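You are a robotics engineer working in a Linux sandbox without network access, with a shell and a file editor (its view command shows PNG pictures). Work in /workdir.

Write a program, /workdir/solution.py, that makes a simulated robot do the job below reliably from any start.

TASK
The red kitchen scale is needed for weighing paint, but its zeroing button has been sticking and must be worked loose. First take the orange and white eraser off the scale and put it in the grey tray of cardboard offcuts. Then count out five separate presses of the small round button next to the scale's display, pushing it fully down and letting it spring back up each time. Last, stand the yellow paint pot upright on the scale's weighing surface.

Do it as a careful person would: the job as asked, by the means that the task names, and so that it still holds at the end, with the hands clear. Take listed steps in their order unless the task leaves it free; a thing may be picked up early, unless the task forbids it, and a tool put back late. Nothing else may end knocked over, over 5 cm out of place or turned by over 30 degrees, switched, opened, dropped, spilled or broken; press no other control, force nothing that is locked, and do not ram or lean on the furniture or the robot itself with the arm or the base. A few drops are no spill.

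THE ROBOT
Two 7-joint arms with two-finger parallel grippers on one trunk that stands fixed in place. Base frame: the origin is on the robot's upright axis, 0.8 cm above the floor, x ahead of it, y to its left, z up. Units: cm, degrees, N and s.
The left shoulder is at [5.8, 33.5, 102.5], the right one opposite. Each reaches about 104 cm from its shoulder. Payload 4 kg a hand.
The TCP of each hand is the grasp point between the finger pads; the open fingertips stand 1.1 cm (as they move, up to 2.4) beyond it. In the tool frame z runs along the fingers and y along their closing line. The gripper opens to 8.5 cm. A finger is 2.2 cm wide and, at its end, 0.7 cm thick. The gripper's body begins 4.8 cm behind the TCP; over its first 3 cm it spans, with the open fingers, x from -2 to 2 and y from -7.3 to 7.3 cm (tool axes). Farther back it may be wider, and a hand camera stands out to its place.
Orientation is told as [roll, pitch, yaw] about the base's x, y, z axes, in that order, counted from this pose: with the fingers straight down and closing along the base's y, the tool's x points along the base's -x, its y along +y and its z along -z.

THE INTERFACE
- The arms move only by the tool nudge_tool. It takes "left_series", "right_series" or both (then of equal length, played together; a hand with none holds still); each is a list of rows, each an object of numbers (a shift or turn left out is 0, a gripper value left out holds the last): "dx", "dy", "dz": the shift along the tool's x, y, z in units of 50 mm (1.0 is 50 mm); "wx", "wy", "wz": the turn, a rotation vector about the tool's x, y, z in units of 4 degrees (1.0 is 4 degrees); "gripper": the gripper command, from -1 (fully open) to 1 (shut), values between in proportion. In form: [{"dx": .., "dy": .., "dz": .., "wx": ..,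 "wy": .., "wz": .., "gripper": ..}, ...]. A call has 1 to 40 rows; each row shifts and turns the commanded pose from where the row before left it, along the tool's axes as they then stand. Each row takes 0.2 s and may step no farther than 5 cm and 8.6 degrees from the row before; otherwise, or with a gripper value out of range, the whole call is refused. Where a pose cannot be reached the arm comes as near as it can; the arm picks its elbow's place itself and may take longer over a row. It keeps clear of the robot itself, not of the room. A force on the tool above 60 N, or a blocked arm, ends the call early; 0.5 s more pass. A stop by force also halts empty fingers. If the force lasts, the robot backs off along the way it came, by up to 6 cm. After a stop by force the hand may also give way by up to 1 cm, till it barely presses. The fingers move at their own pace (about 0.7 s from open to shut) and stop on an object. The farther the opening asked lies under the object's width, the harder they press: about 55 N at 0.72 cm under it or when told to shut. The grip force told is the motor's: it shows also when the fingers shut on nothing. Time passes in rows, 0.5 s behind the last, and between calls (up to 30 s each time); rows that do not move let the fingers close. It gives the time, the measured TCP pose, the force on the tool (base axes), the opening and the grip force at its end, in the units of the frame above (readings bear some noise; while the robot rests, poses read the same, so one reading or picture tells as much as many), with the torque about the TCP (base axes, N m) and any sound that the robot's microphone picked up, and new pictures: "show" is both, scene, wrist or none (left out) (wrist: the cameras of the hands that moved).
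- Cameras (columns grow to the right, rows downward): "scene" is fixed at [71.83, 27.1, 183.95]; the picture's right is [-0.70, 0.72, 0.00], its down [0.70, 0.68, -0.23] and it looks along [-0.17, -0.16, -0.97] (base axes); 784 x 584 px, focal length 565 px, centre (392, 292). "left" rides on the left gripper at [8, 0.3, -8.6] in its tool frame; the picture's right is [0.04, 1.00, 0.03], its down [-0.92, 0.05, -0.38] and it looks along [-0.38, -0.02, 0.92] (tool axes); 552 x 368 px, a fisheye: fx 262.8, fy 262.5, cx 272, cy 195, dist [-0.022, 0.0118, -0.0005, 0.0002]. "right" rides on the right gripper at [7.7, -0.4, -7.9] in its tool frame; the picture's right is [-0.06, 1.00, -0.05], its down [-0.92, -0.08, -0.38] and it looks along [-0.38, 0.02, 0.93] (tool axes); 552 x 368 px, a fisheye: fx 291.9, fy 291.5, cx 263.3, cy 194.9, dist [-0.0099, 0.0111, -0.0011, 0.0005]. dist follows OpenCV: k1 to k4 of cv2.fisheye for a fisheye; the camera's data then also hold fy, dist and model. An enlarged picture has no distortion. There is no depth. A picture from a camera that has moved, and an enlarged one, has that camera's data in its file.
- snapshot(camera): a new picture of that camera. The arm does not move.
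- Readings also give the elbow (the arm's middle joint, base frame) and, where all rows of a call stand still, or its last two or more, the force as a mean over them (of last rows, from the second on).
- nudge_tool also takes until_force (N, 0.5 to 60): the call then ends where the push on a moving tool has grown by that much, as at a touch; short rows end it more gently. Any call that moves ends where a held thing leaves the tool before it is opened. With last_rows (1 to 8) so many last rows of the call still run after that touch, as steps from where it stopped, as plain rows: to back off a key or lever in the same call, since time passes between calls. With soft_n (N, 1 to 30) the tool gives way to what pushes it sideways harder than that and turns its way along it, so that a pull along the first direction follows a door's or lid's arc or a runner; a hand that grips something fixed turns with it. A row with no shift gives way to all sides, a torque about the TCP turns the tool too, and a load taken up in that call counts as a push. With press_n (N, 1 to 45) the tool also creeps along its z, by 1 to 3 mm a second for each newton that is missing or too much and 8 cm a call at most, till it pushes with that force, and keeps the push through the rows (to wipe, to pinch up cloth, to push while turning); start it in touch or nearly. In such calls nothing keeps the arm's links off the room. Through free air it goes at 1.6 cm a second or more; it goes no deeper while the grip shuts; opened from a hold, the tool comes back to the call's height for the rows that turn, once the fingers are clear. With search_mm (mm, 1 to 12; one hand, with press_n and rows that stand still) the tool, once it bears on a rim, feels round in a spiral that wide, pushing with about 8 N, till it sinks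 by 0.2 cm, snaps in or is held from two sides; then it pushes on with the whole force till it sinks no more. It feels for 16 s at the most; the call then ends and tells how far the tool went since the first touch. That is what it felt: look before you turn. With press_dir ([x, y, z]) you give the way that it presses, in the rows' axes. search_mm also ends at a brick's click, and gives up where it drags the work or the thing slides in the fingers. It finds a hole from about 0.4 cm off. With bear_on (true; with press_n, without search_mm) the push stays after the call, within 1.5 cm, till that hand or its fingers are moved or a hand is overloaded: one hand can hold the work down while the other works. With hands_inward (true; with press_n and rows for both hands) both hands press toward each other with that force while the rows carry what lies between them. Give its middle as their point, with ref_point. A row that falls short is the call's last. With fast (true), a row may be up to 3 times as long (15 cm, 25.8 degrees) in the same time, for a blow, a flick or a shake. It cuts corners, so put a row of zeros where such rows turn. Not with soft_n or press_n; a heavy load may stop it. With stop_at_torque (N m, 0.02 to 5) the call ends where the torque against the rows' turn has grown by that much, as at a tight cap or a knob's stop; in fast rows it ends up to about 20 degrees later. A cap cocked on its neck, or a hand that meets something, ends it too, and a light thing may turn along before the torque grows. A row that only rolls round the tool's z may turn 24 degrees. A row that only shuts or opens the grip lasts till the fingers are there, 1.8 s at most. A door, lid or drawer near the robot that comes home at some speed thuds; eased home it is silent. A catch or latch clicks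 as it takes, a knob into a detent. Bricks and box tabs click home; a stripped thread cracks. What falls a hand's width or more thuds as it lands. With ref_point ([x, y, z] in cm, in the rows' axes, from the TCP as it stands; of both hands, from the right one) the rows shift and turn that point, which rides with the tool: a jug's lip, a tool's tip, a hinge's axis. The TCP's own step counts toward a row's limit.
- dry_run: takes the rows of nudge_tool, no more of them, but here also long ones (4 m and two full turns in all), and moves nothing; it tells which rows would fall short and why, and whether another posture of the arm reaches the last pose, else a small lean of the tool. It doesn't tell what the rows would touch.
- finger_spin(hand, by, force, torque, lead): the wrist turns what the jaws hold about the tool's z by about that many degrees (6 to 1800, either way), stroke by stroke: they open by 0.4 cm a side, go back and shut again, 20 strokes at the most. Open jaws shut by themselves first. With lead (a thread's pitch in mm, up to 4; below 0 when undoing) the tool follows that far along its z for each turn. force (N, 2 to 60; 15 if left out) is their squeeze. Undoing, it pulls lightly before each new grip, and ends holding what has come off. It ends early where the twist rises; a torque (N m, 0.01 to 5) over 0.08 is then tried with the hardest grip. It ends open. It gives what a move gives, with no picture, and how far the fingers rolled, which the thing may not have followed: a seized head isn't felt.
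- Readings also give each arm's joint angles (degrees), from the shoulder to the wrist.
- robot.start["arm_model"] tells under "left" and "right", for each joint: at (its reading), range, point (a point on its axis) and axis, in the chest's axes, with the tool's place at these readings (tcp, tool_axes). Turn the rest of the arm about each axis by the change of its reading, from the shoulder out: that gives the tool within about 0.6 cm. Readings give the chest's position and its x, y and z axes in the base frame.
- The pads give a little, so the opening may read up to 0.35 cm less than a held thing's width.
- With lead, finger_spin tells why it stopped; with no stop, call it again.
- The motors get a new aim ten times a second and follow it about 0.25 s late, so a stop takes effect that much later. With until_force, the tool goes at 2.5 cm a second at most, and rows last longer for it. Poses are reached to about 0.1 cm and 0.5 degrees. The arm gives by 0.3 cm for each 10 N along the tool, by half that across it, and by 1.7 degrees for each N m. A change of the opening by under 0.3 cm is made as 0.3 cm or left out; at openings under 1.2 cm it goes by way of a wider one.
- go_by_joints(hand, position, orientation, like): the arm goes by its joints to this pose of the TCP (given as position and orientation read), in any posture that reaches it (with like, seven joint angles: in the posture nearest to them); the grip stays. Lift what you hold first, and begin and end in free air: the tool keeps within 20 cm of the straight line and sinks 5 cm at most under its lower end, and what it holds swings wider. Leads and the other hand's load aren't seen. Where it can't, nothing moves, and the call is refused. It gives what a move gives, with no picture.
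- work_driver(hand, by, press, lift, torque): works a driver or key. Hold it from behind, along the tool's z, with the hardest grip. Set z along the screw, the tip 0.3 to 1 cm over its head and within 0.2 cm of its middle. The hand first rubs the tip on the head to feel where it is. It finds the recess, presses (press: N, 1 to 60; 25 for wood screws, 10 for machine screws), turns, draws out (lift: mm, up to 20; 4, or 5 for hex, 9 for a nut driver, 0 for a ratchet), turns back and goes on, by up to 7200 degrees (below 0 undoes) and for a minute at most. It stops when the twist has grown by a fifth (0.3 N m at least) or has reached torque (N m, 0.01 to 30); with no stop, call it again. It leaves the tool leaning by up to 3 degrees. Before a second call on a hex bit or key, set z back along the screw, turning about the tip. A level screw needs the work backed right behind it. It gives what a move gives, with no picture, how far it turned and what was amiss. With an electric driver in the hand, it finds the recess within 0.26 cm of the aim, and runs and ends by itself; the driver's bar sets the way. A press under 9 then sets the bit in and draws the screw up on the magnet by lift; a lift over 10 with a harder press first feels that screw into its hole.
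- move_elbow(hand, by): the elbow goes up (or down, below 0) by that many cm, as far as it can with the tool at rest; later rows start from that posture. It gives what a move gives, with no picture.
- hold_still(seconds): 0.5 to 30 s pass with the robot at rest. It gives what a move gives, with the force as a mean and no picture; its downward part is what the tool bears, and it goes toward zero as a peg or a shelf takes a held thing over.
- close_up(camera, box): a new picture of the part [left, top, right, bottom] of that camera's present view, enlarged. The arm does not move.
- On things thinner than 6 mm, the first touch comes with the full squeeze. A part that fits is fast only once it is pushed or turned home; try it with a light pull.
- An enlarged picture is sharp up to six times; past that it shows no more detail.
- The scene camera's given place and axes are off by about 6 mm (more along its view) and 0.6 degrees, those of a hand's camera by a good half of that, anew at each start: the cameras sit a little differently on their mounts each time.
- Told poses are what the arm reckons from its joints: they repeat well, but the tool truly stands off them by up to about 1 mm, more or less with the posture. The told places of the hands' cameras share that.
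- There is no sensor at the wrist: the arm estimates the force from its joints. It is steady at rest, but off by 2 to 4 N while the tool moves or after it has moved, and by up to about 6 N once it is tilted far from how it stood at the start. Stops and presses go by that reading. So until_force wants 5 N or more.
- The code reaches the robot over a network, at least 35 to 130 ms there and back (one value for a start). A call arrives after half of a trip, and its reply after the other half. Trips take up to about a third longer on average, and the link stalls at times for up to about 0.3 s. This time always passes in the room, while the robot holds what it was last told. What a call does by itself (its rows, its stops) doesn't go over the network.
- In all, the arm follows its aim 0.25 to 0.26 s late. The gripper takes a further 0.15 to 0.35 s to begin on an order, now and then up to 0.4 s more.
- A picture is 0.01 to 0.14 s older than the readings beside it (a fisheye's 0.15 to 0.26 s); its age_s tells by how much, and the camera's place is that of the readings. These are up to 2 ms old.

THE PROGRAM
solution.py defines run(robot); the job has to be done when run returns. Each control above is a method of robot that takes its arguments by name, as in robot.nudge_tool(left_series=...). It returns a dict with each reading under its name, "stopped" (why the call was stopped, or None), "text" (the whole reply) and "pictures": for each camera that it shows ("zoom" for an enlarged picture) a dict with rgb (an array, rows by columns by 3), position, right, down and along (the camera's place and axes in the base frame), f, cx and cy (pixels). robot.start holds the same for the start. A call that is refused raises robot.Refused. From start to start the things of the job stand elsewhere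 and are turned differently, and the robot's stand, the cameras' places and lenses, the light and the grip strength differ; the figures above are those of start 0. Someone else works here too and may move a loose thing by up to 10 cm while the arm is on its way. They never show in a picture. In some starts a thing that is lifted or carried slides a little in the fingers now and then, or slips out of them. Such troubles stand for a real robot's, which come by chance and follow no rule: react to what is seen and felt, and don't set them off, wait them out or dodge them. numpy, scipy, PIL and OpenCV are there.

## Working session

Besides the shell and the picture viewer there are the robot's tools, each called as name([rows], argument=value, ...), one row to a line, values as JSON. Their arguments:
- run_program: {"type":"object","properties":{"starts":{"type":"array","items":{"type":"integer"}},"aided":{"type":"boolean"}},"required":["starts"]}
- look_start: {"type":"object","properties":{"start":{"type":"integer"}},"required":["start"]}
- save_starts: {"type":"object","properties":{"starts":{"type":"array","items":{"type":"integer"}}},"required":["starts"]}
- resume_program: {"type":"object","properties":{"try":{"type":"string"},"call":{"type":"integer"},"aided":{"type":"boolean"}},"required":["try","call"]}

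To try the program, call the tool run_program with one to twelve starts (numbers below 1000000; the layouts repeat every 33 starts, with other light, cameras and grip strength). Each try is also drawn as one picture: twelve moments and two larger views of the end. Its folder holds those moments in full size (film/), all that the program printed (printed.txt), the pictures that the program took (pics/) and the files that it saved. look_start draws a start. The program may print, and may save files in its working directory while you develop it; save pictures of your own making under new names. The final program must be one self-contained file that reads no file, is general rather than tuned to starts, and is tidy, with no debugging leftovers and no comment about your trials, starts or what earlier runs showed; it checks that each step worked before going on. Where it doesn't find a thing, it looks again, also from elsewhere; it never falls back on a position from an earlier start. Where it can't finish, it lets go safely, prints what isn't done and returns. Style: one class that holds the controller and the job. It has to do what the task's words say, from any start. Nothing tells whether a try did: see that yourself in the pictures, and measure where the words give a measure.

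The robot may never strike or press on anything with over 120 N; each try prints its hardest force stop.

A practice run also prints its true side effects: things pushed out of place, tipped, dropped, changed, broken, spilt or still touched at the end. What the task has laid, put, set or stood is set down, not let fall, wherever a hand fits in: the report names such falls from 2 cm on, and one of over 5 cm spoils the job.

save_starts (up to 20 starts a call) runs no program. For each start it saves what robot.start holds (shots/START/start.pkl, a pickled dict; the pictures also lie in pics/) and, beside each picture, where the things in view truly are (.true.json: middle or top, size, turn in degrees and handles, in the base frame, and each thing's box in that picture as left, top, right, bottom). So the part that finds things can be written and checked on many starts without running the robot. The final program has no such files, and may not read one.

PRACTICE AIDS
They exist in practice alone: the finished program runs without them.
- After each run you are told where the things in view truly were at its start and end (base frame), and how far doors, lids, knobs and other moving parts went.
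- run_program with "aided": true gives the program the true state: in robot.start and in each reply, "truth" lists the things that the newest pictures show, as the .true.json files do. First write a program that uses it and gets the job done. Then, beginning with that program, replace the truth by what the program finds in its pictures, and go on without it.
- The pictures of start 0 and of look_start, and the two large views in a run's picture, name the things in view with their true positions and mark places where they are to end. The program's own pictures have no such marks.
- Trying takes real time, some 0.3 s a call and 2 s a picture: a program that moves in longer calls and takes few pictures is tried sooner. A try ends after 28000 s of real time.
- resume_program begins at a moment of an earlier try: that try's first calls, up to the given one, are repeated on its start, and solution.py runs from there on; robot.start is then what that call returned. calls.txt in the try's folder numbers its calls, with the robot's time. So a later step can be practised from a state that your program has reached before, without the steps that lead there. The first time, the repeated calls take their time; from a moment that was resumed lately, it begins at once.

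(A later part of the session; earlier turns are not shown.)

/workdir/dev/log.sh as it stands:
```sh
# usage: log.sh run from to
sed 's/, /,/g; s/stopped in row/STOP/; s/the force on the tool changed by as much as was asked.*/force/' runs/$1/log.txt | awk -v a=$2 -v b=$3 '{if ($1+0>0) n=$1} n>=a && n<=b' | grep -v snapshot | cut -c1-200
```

```bash
cd /workdir && cp dev/final_v17.py solution.py; d=$(ls -d runs/018*); head -22 $d/log.txt | cut -c1-150; grep -n 'stopped\|opening' $d/log.txt | cut -c1-170 | head -30; grep -A12 -m1 'opening 0.4' $d/log.txt | cut -c1-150
```

```text
91.8 [50.02, -6.01, 78.84] [-0.9, 1.4, -0.2] 0.0 41.5 []
opening 0.0
93.1 [50.02, -6.02, 78.84] [-0.9, 1.4, -0.3] 0.0 40.9 []
95.5 [50.04, -6.01, 77.82] [-5.7, -2.6, 18.0] 0.0 40.5 ['heard: click']
96.9 [50.04, -6.0, 77.81] [-4.3, -1.7, 21.0] 0.0 40.7 []
98.3 [50.04, -6.01, 77.81] [-4.4, -1.3, 24.5] 0.0 41.1 []
100.5 [50.06, -6.01, 78.84] [-0.5, -0.4, 0.9] 0.0 40.1 []
101.9 [50.05, -6.01, 78.83] [-0.6, -0.3, 0.9] 0.0 40.5 []
104.3 [50.02, -5.92, 77.83] [-4.1, -1.1, 18.3] 0.0 41.0 ['heard: click']
105.6 [50.04, -5.85, 78.01] [-1.4, 1.3, 5.6] 0.0 40.6 ['stopped in row 4 (right hand): the force on the tool passed its limit at 60 N (the readings ar
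107.8 [50.12, -5.84, 79.93] [-1.8, 0.1, -0.3] 0.0 41.1 []
109.1 [49.98, -6.05, 78.84] [-1.2, 1.3, 1.4] 0.0 41.1 []
111.5 [50.01, -6.03, 77.83] [-4.3, -2.3, 19.1] 0.0 40.7 ['heard: click']
113.0 [50.04, -6.01, 77.81] [-4.6, -1.6, 22.1] 0.0 41.1 []
114.3 [50.04, -6.01, 77.81] [-5.1, -1.5, 25.7] 0.0 41.0 []
116.5 [50.07, -5.99, 78.82] [0.7, 1.5, 1.1] 0.0 41.0 []
117.9 [50.01, -6.08, 78.81] [0.9, 1.0, 1.5] 0.0 40.9 []
120.3 [50.05, -6.04, 77.83] [-3.4, -4.2, 17.4] 0.0 40.7 ['heard: click']
121.7 [50.07, -6.03, 77.81] [-2.7, -2.6, 20.1] 0.0 40.8 []
123.1 [50.07, -6.03, 77.81] [-3.1, -2.5, 23.6] 0.0 40.9 []
125.3 [50.01, -6.05, 78.78] [-0.9, -0.4, 0.3] 0.0 40.7 []
126.7 [50.03, -6.09, 78.87] [-0.6, 0.8, 0.7] 0.0 40.6 []
2:opening 0.0
10:105.6 [50.04, -5.85, 78.01] [-1.4, 1.3, 5.6] 0.0 40.6 ['stopped in row 4 (right hand): the force on the tool passed its limit at 60 N (the readings are from after the 
103:opening 0.4
108:275.0 [50.11, -6.06, 78.72] [-0.4, 0.4, 0.9] 0.0 11.0 ['stopped in row 6 (right hand): the held thing left the tool; the commanded pose is now the measured one']
113:283.0 [50.05, -6.01, 78.78] [0.1, 1.5, -0.8] 0.0 11.8 ['stopped in row 5 (right hand): the held thing left the tool; the commanded pose is now the measured one']
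118:291.0 [50.07, -6.03, 78.87] [-0.7, 0.2, 0.0] 0.43 0.7 ['stopped in row 6 (right hand): the held thing left the tool; the commanded pose is now the measured one']
123:299.0 [50.0, -5.99, 78.75] [-0.6, 0.0, 0.8] 0.4 0.1 ['stopped in row 5 (right hand): the held thing left the tool; the commanded pose is now the measured one']
128:307.0 [50.03, -5.98, 78.82] [2.1, 0.2, 1.0] 0.43 1.4 ['stopped in row 6 (right hand): the held thing left the tool; the commanded pose is now the measured one']
133:315.0 [50.05, -6.01, 78.74] [-0.3, 0.1, -0.5] 0.0 10.9 ['stopped in row 5 (right hand): the held thing left the tool; the commanded pose is now the measured one']
138:322.9 [50.01, -5.98, 78.74] [-0.2, 0.2, 1.0] 0.0 11.7 ['stopped in row 5 (right hand): the held thing left the tool; the commanded pose is now the measured one']
143:330.9 [50.05, -6.07, 78.72] [-0.2, 0.0, 0.3] 0.23 0.1 ['stopped in row 5 (right hand): the held thing left the tool; the commanded pose is now the measured one']
148:339.0 [50.04, -6.01, 78.82] [-1.5, 0.3, 0.2] 0.03 0.1 ['stopped in row 6 (right hand): the held thing left the tool; the commanded pose is now the measured one']
153:347.0 [50.04, -6.03, 78.85] [0.3, 0.2, 0.5] 0.4 0.1 ['stopped in row 6 (right hand): the held thing left the tool; the commanded pose is now the measured one']
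158:355.0 [50.01, -6.06, 78.76] [0.0, 0.6, 1.1] 0.13 0.0 ['stopped in row 6 (right hand): the held thing left the tool; the commanded pose is now the measured one']
163:363.4 [50.03, -6.04, 78.78] [-1.1, -0.2, 1.3] 0.0 0.1 ['stopped in row 6 (right hand): the held thing left the tool; the commanded pose is now the measured one']
168:371.4 [50.04, -6.05, 78.77] [-0.9, 0.0, -0.6] 0.36 0.0 ['stopped in row 6 (right hand): the held thing left the tool; the commanded pose is now the measured one']
173:379.9 [50.05, -6.04, 78.81] [0.1, 1.4, 0.7] 0.4 0.1 ['stopped in row 5 (right hand): the held thing left the tool; the commanded pose is now the measured one']
178:387.9 [50.01, -6.03, 78.81] [0.7, 1.6, 0.9] 0.0 1.0 ['stopped in row 5 (right hand): the held thing left the tool; the commanded pose is now the measured one']
183:396.1 [49.97, -6.07, 78.74] [-0.2, 0.8, 0.9] 0.4 0.0 ['stopped in row 5 (right hand): the held thing left the tool; the commanded pose is now the measured one']
188:404.5 [50.02, -6.05, 78.74] [0.2, 0.2, 0.5] 0.4 0.3 ['stopped in row 6 (right hand): the held thing left the tool; the commanded pose is now the measured one']
193:412.5 [50.0, -6.03, 78.82] [0.9, 0.7, -1.5] 0.4 0.0 ['stopped in row 6 (right hand): the held thing left the tool; the commanded pose is now the measured one']
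198:421.0 [50.03, -6.06, 78.8] [-0.2, 0.2, 0.0] 0.4 0.0 ['stopped in row 5 (right hand): the held thing left the tool; the commanded pose is now the measured one']
203:429.3 [50.02, -6.05, 78.79] [0.4, 0.1, 0.0] 0.4 0.1 ['stopped in row 5 (right hand): the held thing left the tool; the commanded pose is now the measured one']
205:opening 0.0
306:opening 0.4
311:613.7 [50.01, -6.03, 78.79] [-0.5, 0.3, 0.0] 0.4 0.1 ['stopped in row 5 (right hand): the held thing left the tool; the commanded pose is now the measured one']
316:621.6 [50.05, -6.01, 78.75] [0.0, -0.7, 0.9] 0.4 0.1 ['stopped in row 5 (right hand): the held thing left the tool; the commanded pose is now the measured one']
321:629.5 [50.04, -6.08, 78.76] [-0.4, -0.3, -0.5] 0.43 1.0 ['stopped in row 5 (right hand): the held thing left the tool; the commanded pose is now the measured one']
326:638.0 [50.01, -6.03, 78.77] [0.1, -0.9, 1.7] 0.0 0.0 ['stopped in row 5 (right hand): the held thing left the tool; the commanded pose is now the measured one']
331:645.9 [50.03, -6.06, 78.76] [-1.5, 1.1, -0.8] 0.4 0.3 ['stopped in row 5 (right hand): the held thing left the tool; the commanded pose is now the measured one']
opening 0.4
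268.5 [50.08, -6.06, 78.78] [-2.1, 1.0, -0.8] 0.4 0.0 []
270.9 [50.08, -5.93, 77.81] [-4.4, -1.0, 17.6] 0.0 41.3 ['heard: click']
272.2 [50.08, -5.93, 77.8] [-4.7, -0.8, 21.5] 0.0 40.8 []
273.6 [50.08, -5.93, 77.8] [-5.7, -1.4, 25.1] 0.0 40.7 []
275.0 [50.11, -6.06, 78.72] [-0.4, 0.4, 0.9] 0.0 11.0 ['stopped in row 6 (right hand): the held thing left the tool; the commanded pose is now the mea
276.4 [50.03, -5.98, 78.87] [0.5, 0.1, 0.9] 0.4 0.0 []
278.8 [50.1, -5.95, 77.81] [-4.3, -1.5, 17.3] 0.0 40.6 ['heard: click']
280.2 [50.1, -5.95, 77.81] [-3.7, -2.2, 21.0] 0.0 40.8 []
281.6 [50.1, -5.95, 77.81] [-4.7, -2.8, 24.7] 0.0 40.5 []
283.0 [50.05, -6.01, 78.78] [0.1, 1.5, -0.8] 0.0 11.8 ['stopped in row 5 (right hand): the held thing left the tool; the commanded pose is now the mea
284.4 [50.06, -5.99, 78.77] [0.1, 1.5, -0.8] 0.4 0.1 []
286.8 [50.11, -5.96, 77.83] [-3.4, -1.8, 18.1] 0.0 40.9 ['heard: click']
```

```bash
cd /workdir && cmp solution.py runs/017_start1001/solution.py && cmp solution.py dev/main.py && echo same && cat > dev/all.py <<'E'
import sys,glob,cv2,numpy as np
ims=[]
for d in sys.argv[1:]:
    fs=[f for f in sorted(glob.glob(f'runs/{d}/pics/*.png')) if '/000_' not in f][3:]
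    for f in fs:
        im=cv2.resize(cv2.imread(f),(186,124),interpolation=cv2.INTER_AREA); cv2.putText(im,d[9:]+' '+f.split('/')[-1][:5],(3,11),0,.4,(255,0,0),1); ims.append(im)
    while len(ims)%10: ims.append(ims[0]*0)
cv2.imwrite('dev/w.png',np.vstack([np.hstack(ims[k:k+10]) for k in range(0,len(ims),10)]))
E
python3 dev/all.py 017_start1001 017_start2417 017_start7342 017_start10250
```

```text
same
```

View /workdir/dev/w.png

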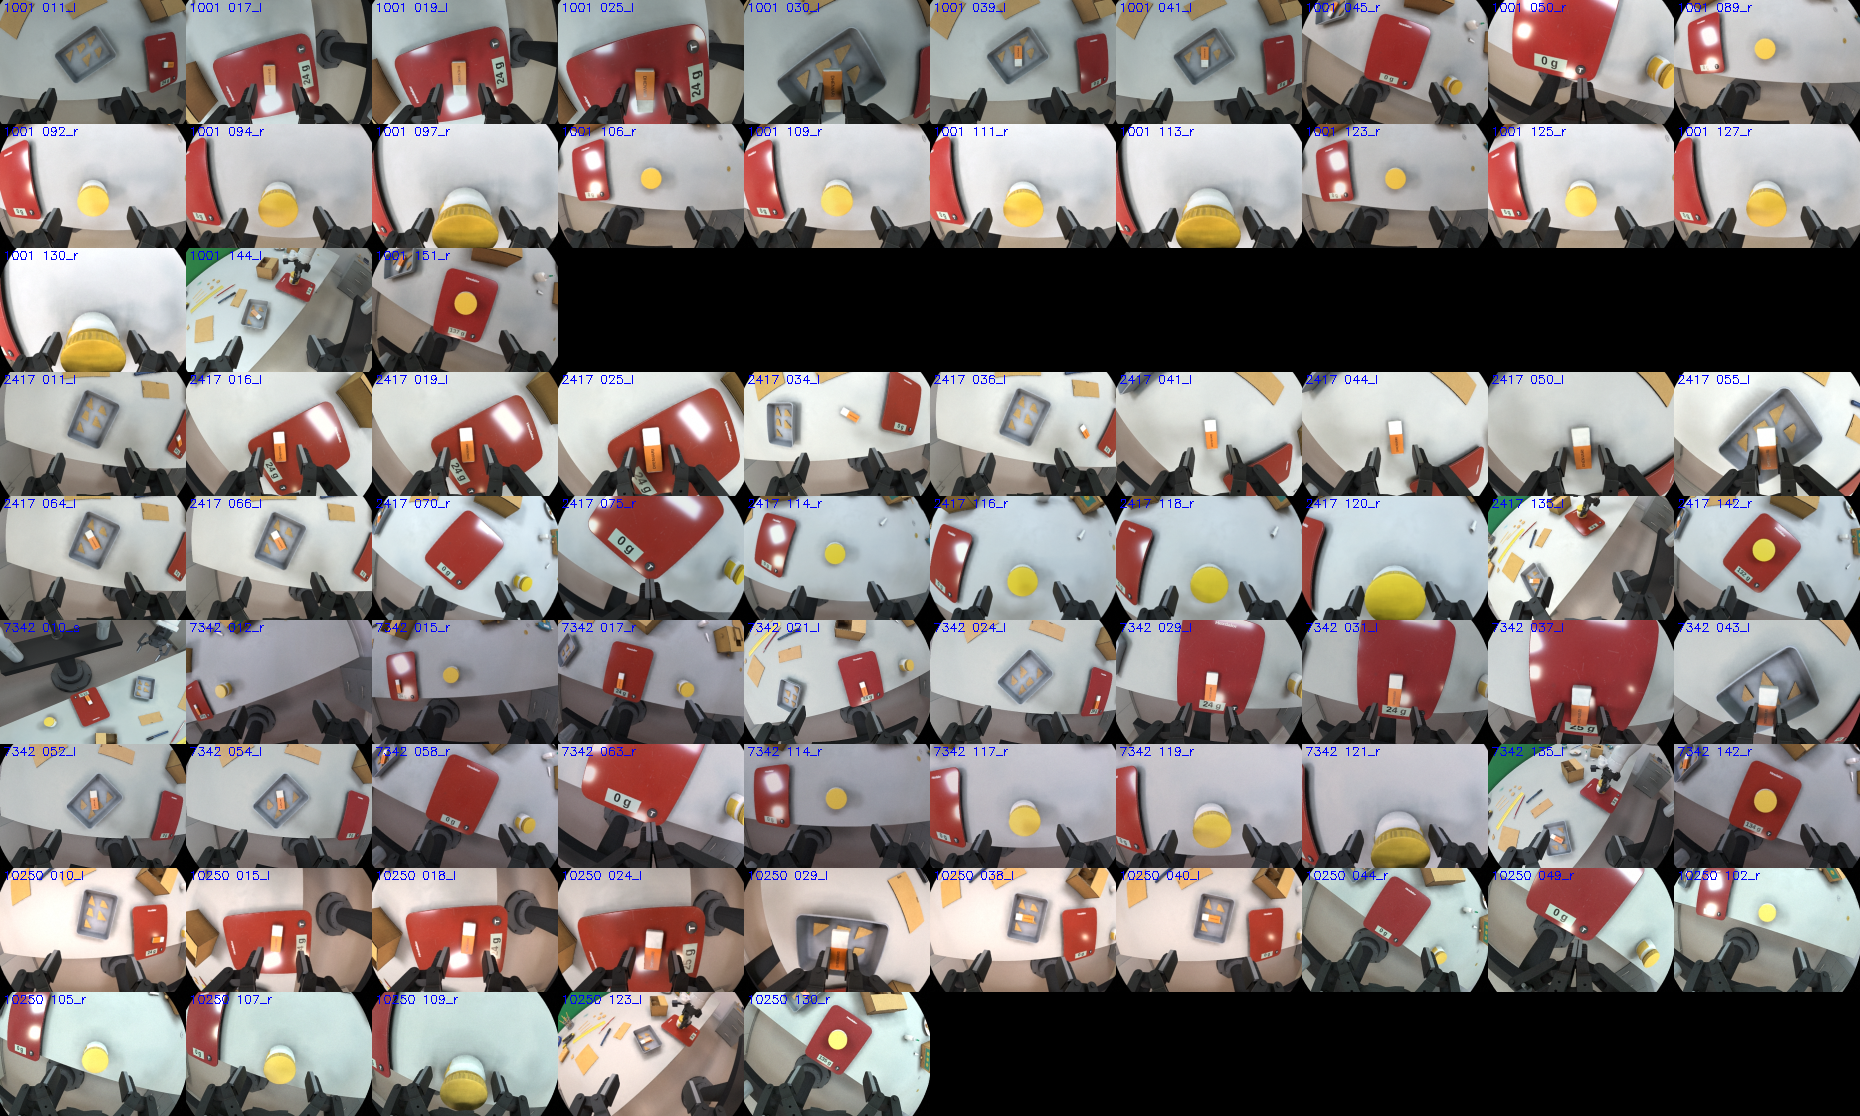

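```bash
cd /workdir && sed -n 70,108p runs/017_start1001/calls.txt | sed 's/ s nudge_tool/n/; s/ s snapshot/ snap/' | tr '\n' ';'; cat dev/main.py dev/tail.py > solution.py
```

```text
70 119.6 snap;71 121.5n;72 122.5n;73 122.6 snap;74 123.7n;75 123.8 snap;76 127.5n;77 127.6 snap;78 129.8n;79 132.1n;80 133.1n;81 134.6n;82 136.2n;83 138.1n;84 139.9n;85 140.0 snap;86 142.1n;87 142.2 snap;88 143.3n;89 143.4 snap;90 147.1n;91 147.2 snap;92 149.6n;93 152.0n;94 153.0n;95 154.6n;96 156.2n;97 158.0n;98 159.8n;99 159.9 snap;100 162.1n;101 162.2 snap;102 163.3n;103 163.4 snap;104 167.1n;105 167.2 snap;106 169.6n;107 171.4n;108 173.6n;
```

run_program(starts=[1001])

```text
start 1001: the program ran to its end; ended at 164 s after 96 calls; force stops 0; side effects: none; picture: runs/019_start1001/film.png
truly, at the start (base frame, cm): eraser middle [64.5, -5.8, 82.8], turned 84.0 degrees; offcut tray top [71.9, 26.8, 80.7], turned 118.0 degrees; kitchen scale tare button middle [57.4, -11.2, 82.3], slid to -0.0 (shut 0.0, open 0.2); yellow paint pot middle [64.2, -29.0, 83.5], turned -101.0 degrees; kitchen scale pan top [67.4, -4.0, 82.2], turned -82.0 degrees; yellow paint lid middle [64.2, -29.0, 86.3], turned -101.0 degrees; kitchen scale middle [65.5, -4.2, 81.3], turned -82.0 degrees
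truly, at the end (base frame, cm): eraser middle [71.7, 26.6, 81.7], turned 174.0 degrees; offcut tray top [71.8, 26.8, 80.7], turned 118.0 degrees; kitchen scale tare button middle [57.4, -11.2, 82.3], slid to -0.0 (shut 0.0, open 0.2); yellow paint pot middle [67.7, -3.9, 85.3], turned -80.0 degrees; kitchen scale pan top [67.4, -4.0, 82.2], turned -82.0 degrees; cardboard offcut middle [71.9, 31.4, 80.9], turned 117.0 degrees; offcut tray middle [71.8, 26.8, 82.4], turned 118.0 degrees; cardboard offcut middle [73.9, 27.7, 80.9], turned 109.0 degrees; cardboard offcut middle [71.8, 22.2, 80.9], turned 114.0 degrees
truly, parts that move: kitchen scale tare button slides from 0 (shut) to 2 (open) mm: -0 at the start, -0 to 2.1 on the way, -0 at the end; open box crank turns from 0 (shut) to 360 (open) degrees: -0 at the start, -0 to -0 on the way, -0 at the end; cardboard paddle slides from -7 (shut) to 1 (open) mm: -0.1 at the start, -0.1 to -0.1 on the way, -0.1 at the end; coin tipper turns from 0 (shut) to 62 (open) degrees: -0 at the start, -0 to -0 on the way, -0 at the end; coin bank drawer slides from 0 (shut) to 86 (open) mm: 0 at the start, 0 to 0 on the way, 0 at the end; coin bank crank turns from 0 (shut) to 360 (open) degrees: -0 at the start, -0 to -0 on the way, -0 at the end
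Done: put the eraser in the tray
Done: press the button five times
Done: stand the paint pot on the scale
```

```bash
cd /workdir && cp dev/final_v17.py solution.py; sh dev/log.sh 019_start1001 68 108 | sed 's/ j \[[^]]*\]//' | cut -c1-170
```

```text
68 115.8 r 2 [57.83,-11.25,94.3] [0,0,-157] F [2.3,-1.5,-1.6] o 8.53 0.1
69 118.2 r 9 [59.82,-29.97,102.25] [0,12,-176] F [1.4,-1.0,-0.8] o 8.53 0.1
   > see_pot {xy=[64.8,-29.2] yaw=0 score=0.87 foot=80.31}
   > choose_pot_grip {hand=right lean=10 width=6.12 release=3.50 height=3.57 cost=0.00}
71 120.2 r 5 [64.83,-29.2,94.29] [0,10,-176] F [1.4,-2.0,1.4] o 8.53 0.1
72 121.2 r 2 [64.86,-29.19,92.9] [0,10,-176] F [2.6,-0.4,1.5] o 8.53 0.1
   > see_pot {xy=[64.44,-29.24] yaw=0 score=0.87 foot=80.31}
74 122.4 r 2 [64.4,-29.22,89.45] [0,10,-176] F [0.6,-1.3,-0.1] o 8.53 0.0
   > see_pot {xy=[64.4,-29.28] yaw=0 score=0.81 foot=80.31}
76 126.2 r 15 [64.37,-29.22,83.84] [0,10,-176] F [1.6,-0.4,2.7] o 8.53 0.0
   > see_pot {xy=[65.32,-29.32] yaw=0 score=0.56 foot=80.31}
   > has_moved False
78 128.6 r 2 [64.4,-29.27,83.89] [0,10,-176] F [2.2,0.3,4.8] o 5.88 19.1
79 130.4 r 6 [64.37,-29.3,87.71] [0,10,-176] F [0.7,0.2,-1.5] o 5.88 19.2
80 132.6 r 8 [64.77,-26.41,87.7] [0,10,-174] F [1.2,-3.0,-1.6] o 5.88 18.5
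81 134.8 r 8 [65.16,-23.64,87.7] [0,10,-171] F [0.8,-2.9,-1.5] o 5.88 18.8
82 137.0 r 8 [65.47,-20.84,87.67] [0,10,-169] F [2.8,-2.3,-1.4] o 5.88 18.7
83 139.2 r 8 [65.87,-18.05,87.71] [0,10,-166] F [2.2,-2.7,-1.6] o 5.88 19.0
84 141.4 r 8 [66.33,-15.18,87.79] [0,10,-164] F [2.9,-1.2,-1.6] o 5.88 18.2
85 143.6 r 8 [66.74,-12.38,87.81] [0,10,-162] F [0.0,-0.9,-0.9] o 5.88 18.4
86 145.8 r 8 [67.09,-9.58,87.78] [0,10,-160] F [3.0,-1.0,-1.9] o 5.88 18.6
87 148.0 r 8 [67.46,-6.88,87.71] [0,10,-157] F [-0.2,-1.8,-2.1] o 5.88 18.3
88 150.2 r 8 [67.78,-3.94,87.83] [0,10,-155] F [0.7,-2.1,-1.9] o 5.88 19.0
   > see_scale {xy=[65.28,-4.21] yaw=7.55 length=23.02 width=18.18 fill=0.82 score=0.73}
90 151.8 r 4 [67.79,-3.92,87.0] [0,10,-155] F [0.7,-0.7,-0.6] o 5.88 18.7
91 155.0 r 15 [67.88,-3.92,85.83] [0,10,-155] F [-0.7,-0.6,0.4] o 5.88 18.0 STOP 13 (right hand): force
   > lower_to_touch 0.05
92 156.6 r 2 [67.88,-3.92,85.83] [0,10,-155] F [-0.5,-0.3,0.0] o 8.53 0.0
93 158.6 r 7 [67.81,-3.97,94.34] [0,10,-155] F [0.9,-1.9,-0.7] o 8.53 0.1
94 160.4 r 6 [65.13,-5.26,102.23] [0,12,-155] F [1.7,-3.0,-0.5] o 8.53 0.1
   > see_pot {xy=[68.2,-4.0] yaw=0 score=0.88 foot=82.22}
   > see_scale {xy=[65.92,-4.25] yaw=8.13 length=23.86 width=18.40 fill=0.91 score=0.85}
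96 164.1 r 13 [51.13,-37.07,115.95] [0,50,-128] F [3.7,-1.6,0.3] o 8.53 0.0
```

```bash
cd /workdir && grep ' r .* o 0.0 ' runs/019_start1001/log.txt | head -2 | cut -c1-110; cat > solution.py <<'E'
def run(robot):
    print("\n".join(l[:220] for l in robot.start["text"].split("\n") if not l.startswith(("left", "chest", "right_j", "right_el", "right j"))))
E
```

```text
37 63.3 r 2 [63.01, -5.25, 102.22] [0, 12, -154] F [0.7, -3.0, -1.1] o 0.0 25.4 j [12, 41, -30, 58, 22, 74, -1
38 64.9 r 5 [57.77, -11.28, 94.36] [0, 0, -157] F [2.6, -1.1, 1.3] o 0.0 25.6 j [8, 42, -30, 69, 21, 74, -14]
```

resume_program(try="017_start1001", call=79)

```text
start 1001: the program ran to its end; ended at 132 s after 0 calls; force stops 0; side effects: paint yellow/cap is still touched; picture: runs/020_start1001/film.png
truly, at the start (base frame, cm): eraser middle [64.5, -5.8, 82.8], turned 84.0 degrees; offcut tray top [71.9, 26.8, 80.7], turned 118.0 degrees; kitchen scale tare button middle [57.4, -11.2, 82.3], slid to -0.0 (shut 0.0, open 0.2); yellow paint pot middle [64.2, -29.0, 83.5], turned -101.0 degrees; kitchen scale pan top [67.4, -4.0, 82.2], turned -82.0 degrees; yellow paint lid middle [64.2, -29.0, 86.3], turned -101.0 degrees; kitchen scale middle [65.5, -4.2, 81.3], turned -82.0 degrees
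truly, at the end (base frame, cm): eraser middle [71.6, 26.6, 81.7], turned 174.0 degrees; offcut tray top [71.9, 26.8, 80.7], turned 118.0 degrees; kitchen scale tare button middle [57.4, -11.2, 82.3], slid to -0.0 (shut 0.0, open 0.2); yellow paint pot middle [64.2, -29.2, 83.6], turned -99.0 degrees; kitchen scale pan top [67.4, -4.0, 82.2], turned -82.0 degrees; yellow paint lid middle [64.2, -29.1, 86.5], turned -99.0 degrees; glue tip cap middle [85.5, -31.4, 80.8], turned 103.0 degrees; kitchen scale middle [65.5, -4.2, 81.3], turned -82.0 degrees; instant glue bottle middle [90.1, -26.5, 85.7], turned -112.0 degrees; cardboard strip middle [86.5, -4.9, 90.2], turned -70.0 degrees; cardboard coin bank middle [93.6, -48.1, 85.8], turned -71.0 degrees; coin bank drawer middle [93.2, -48.3, 81.4], slid to 0.0 (shut 0.0, open 8.6); open box crank middle [92.5, -7.8, 84.3], turned to -0.0 degrees (shut 0.0, open 360.0); open cardboard box middle [89.0, -4.1, 85.2], turned -72.0 degrees; coin middle [84.5, -58.5, 80.4], turned -34.0 degrees; coin middle [70.9, -64.2, 80.4], turned -116.0 degrees
truly, parts that move: kitchen scale tare button slides from 0 (shut) to 2 (open) mm: -0 at the start, -0 to 2.1 on the way, -0 at the end; open box crank turns from 0 (shut) to 360 (open) degrees: -0 at the start, -0 to -0 on the way, -0 at the end; cardboard paddle slides from -7 (shut) to 1 (open) mm: -0.1 at the start, -0.1 to -0.1 on the way, -0.1 at the end; coin tipper turns from 0 (shut) to 62 (open) degrees: -0 at the start, -0 to -0 on the way, -0 at the end; coin bank drawer slides from 0 (shut) to 86 (open) mm: 0 at the start, 0 to 0 on the way, 0 at the end; coin bank crank turns from 0 (shut) to 360 (open) degrees: -0 at the start, -0 to -0 on the way, -0 at the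 end
time: 132.1
right_position: [64.33, -29.21, 87.72]
right_orientation: [-0.2, 10.3, -176.4]
right_wrist_force: [0.4, 0.1, -0.6]
right_moment: [-0.06, 0.05, -0.04]
right_opening: 5.51
right_finger_force: 17.6
```

```bash
cd /workdir && cp dev/final_v17.py solution.py && cmp solution.py runs/017_start1001/solution.py && echo restored
```

```text
restored
```

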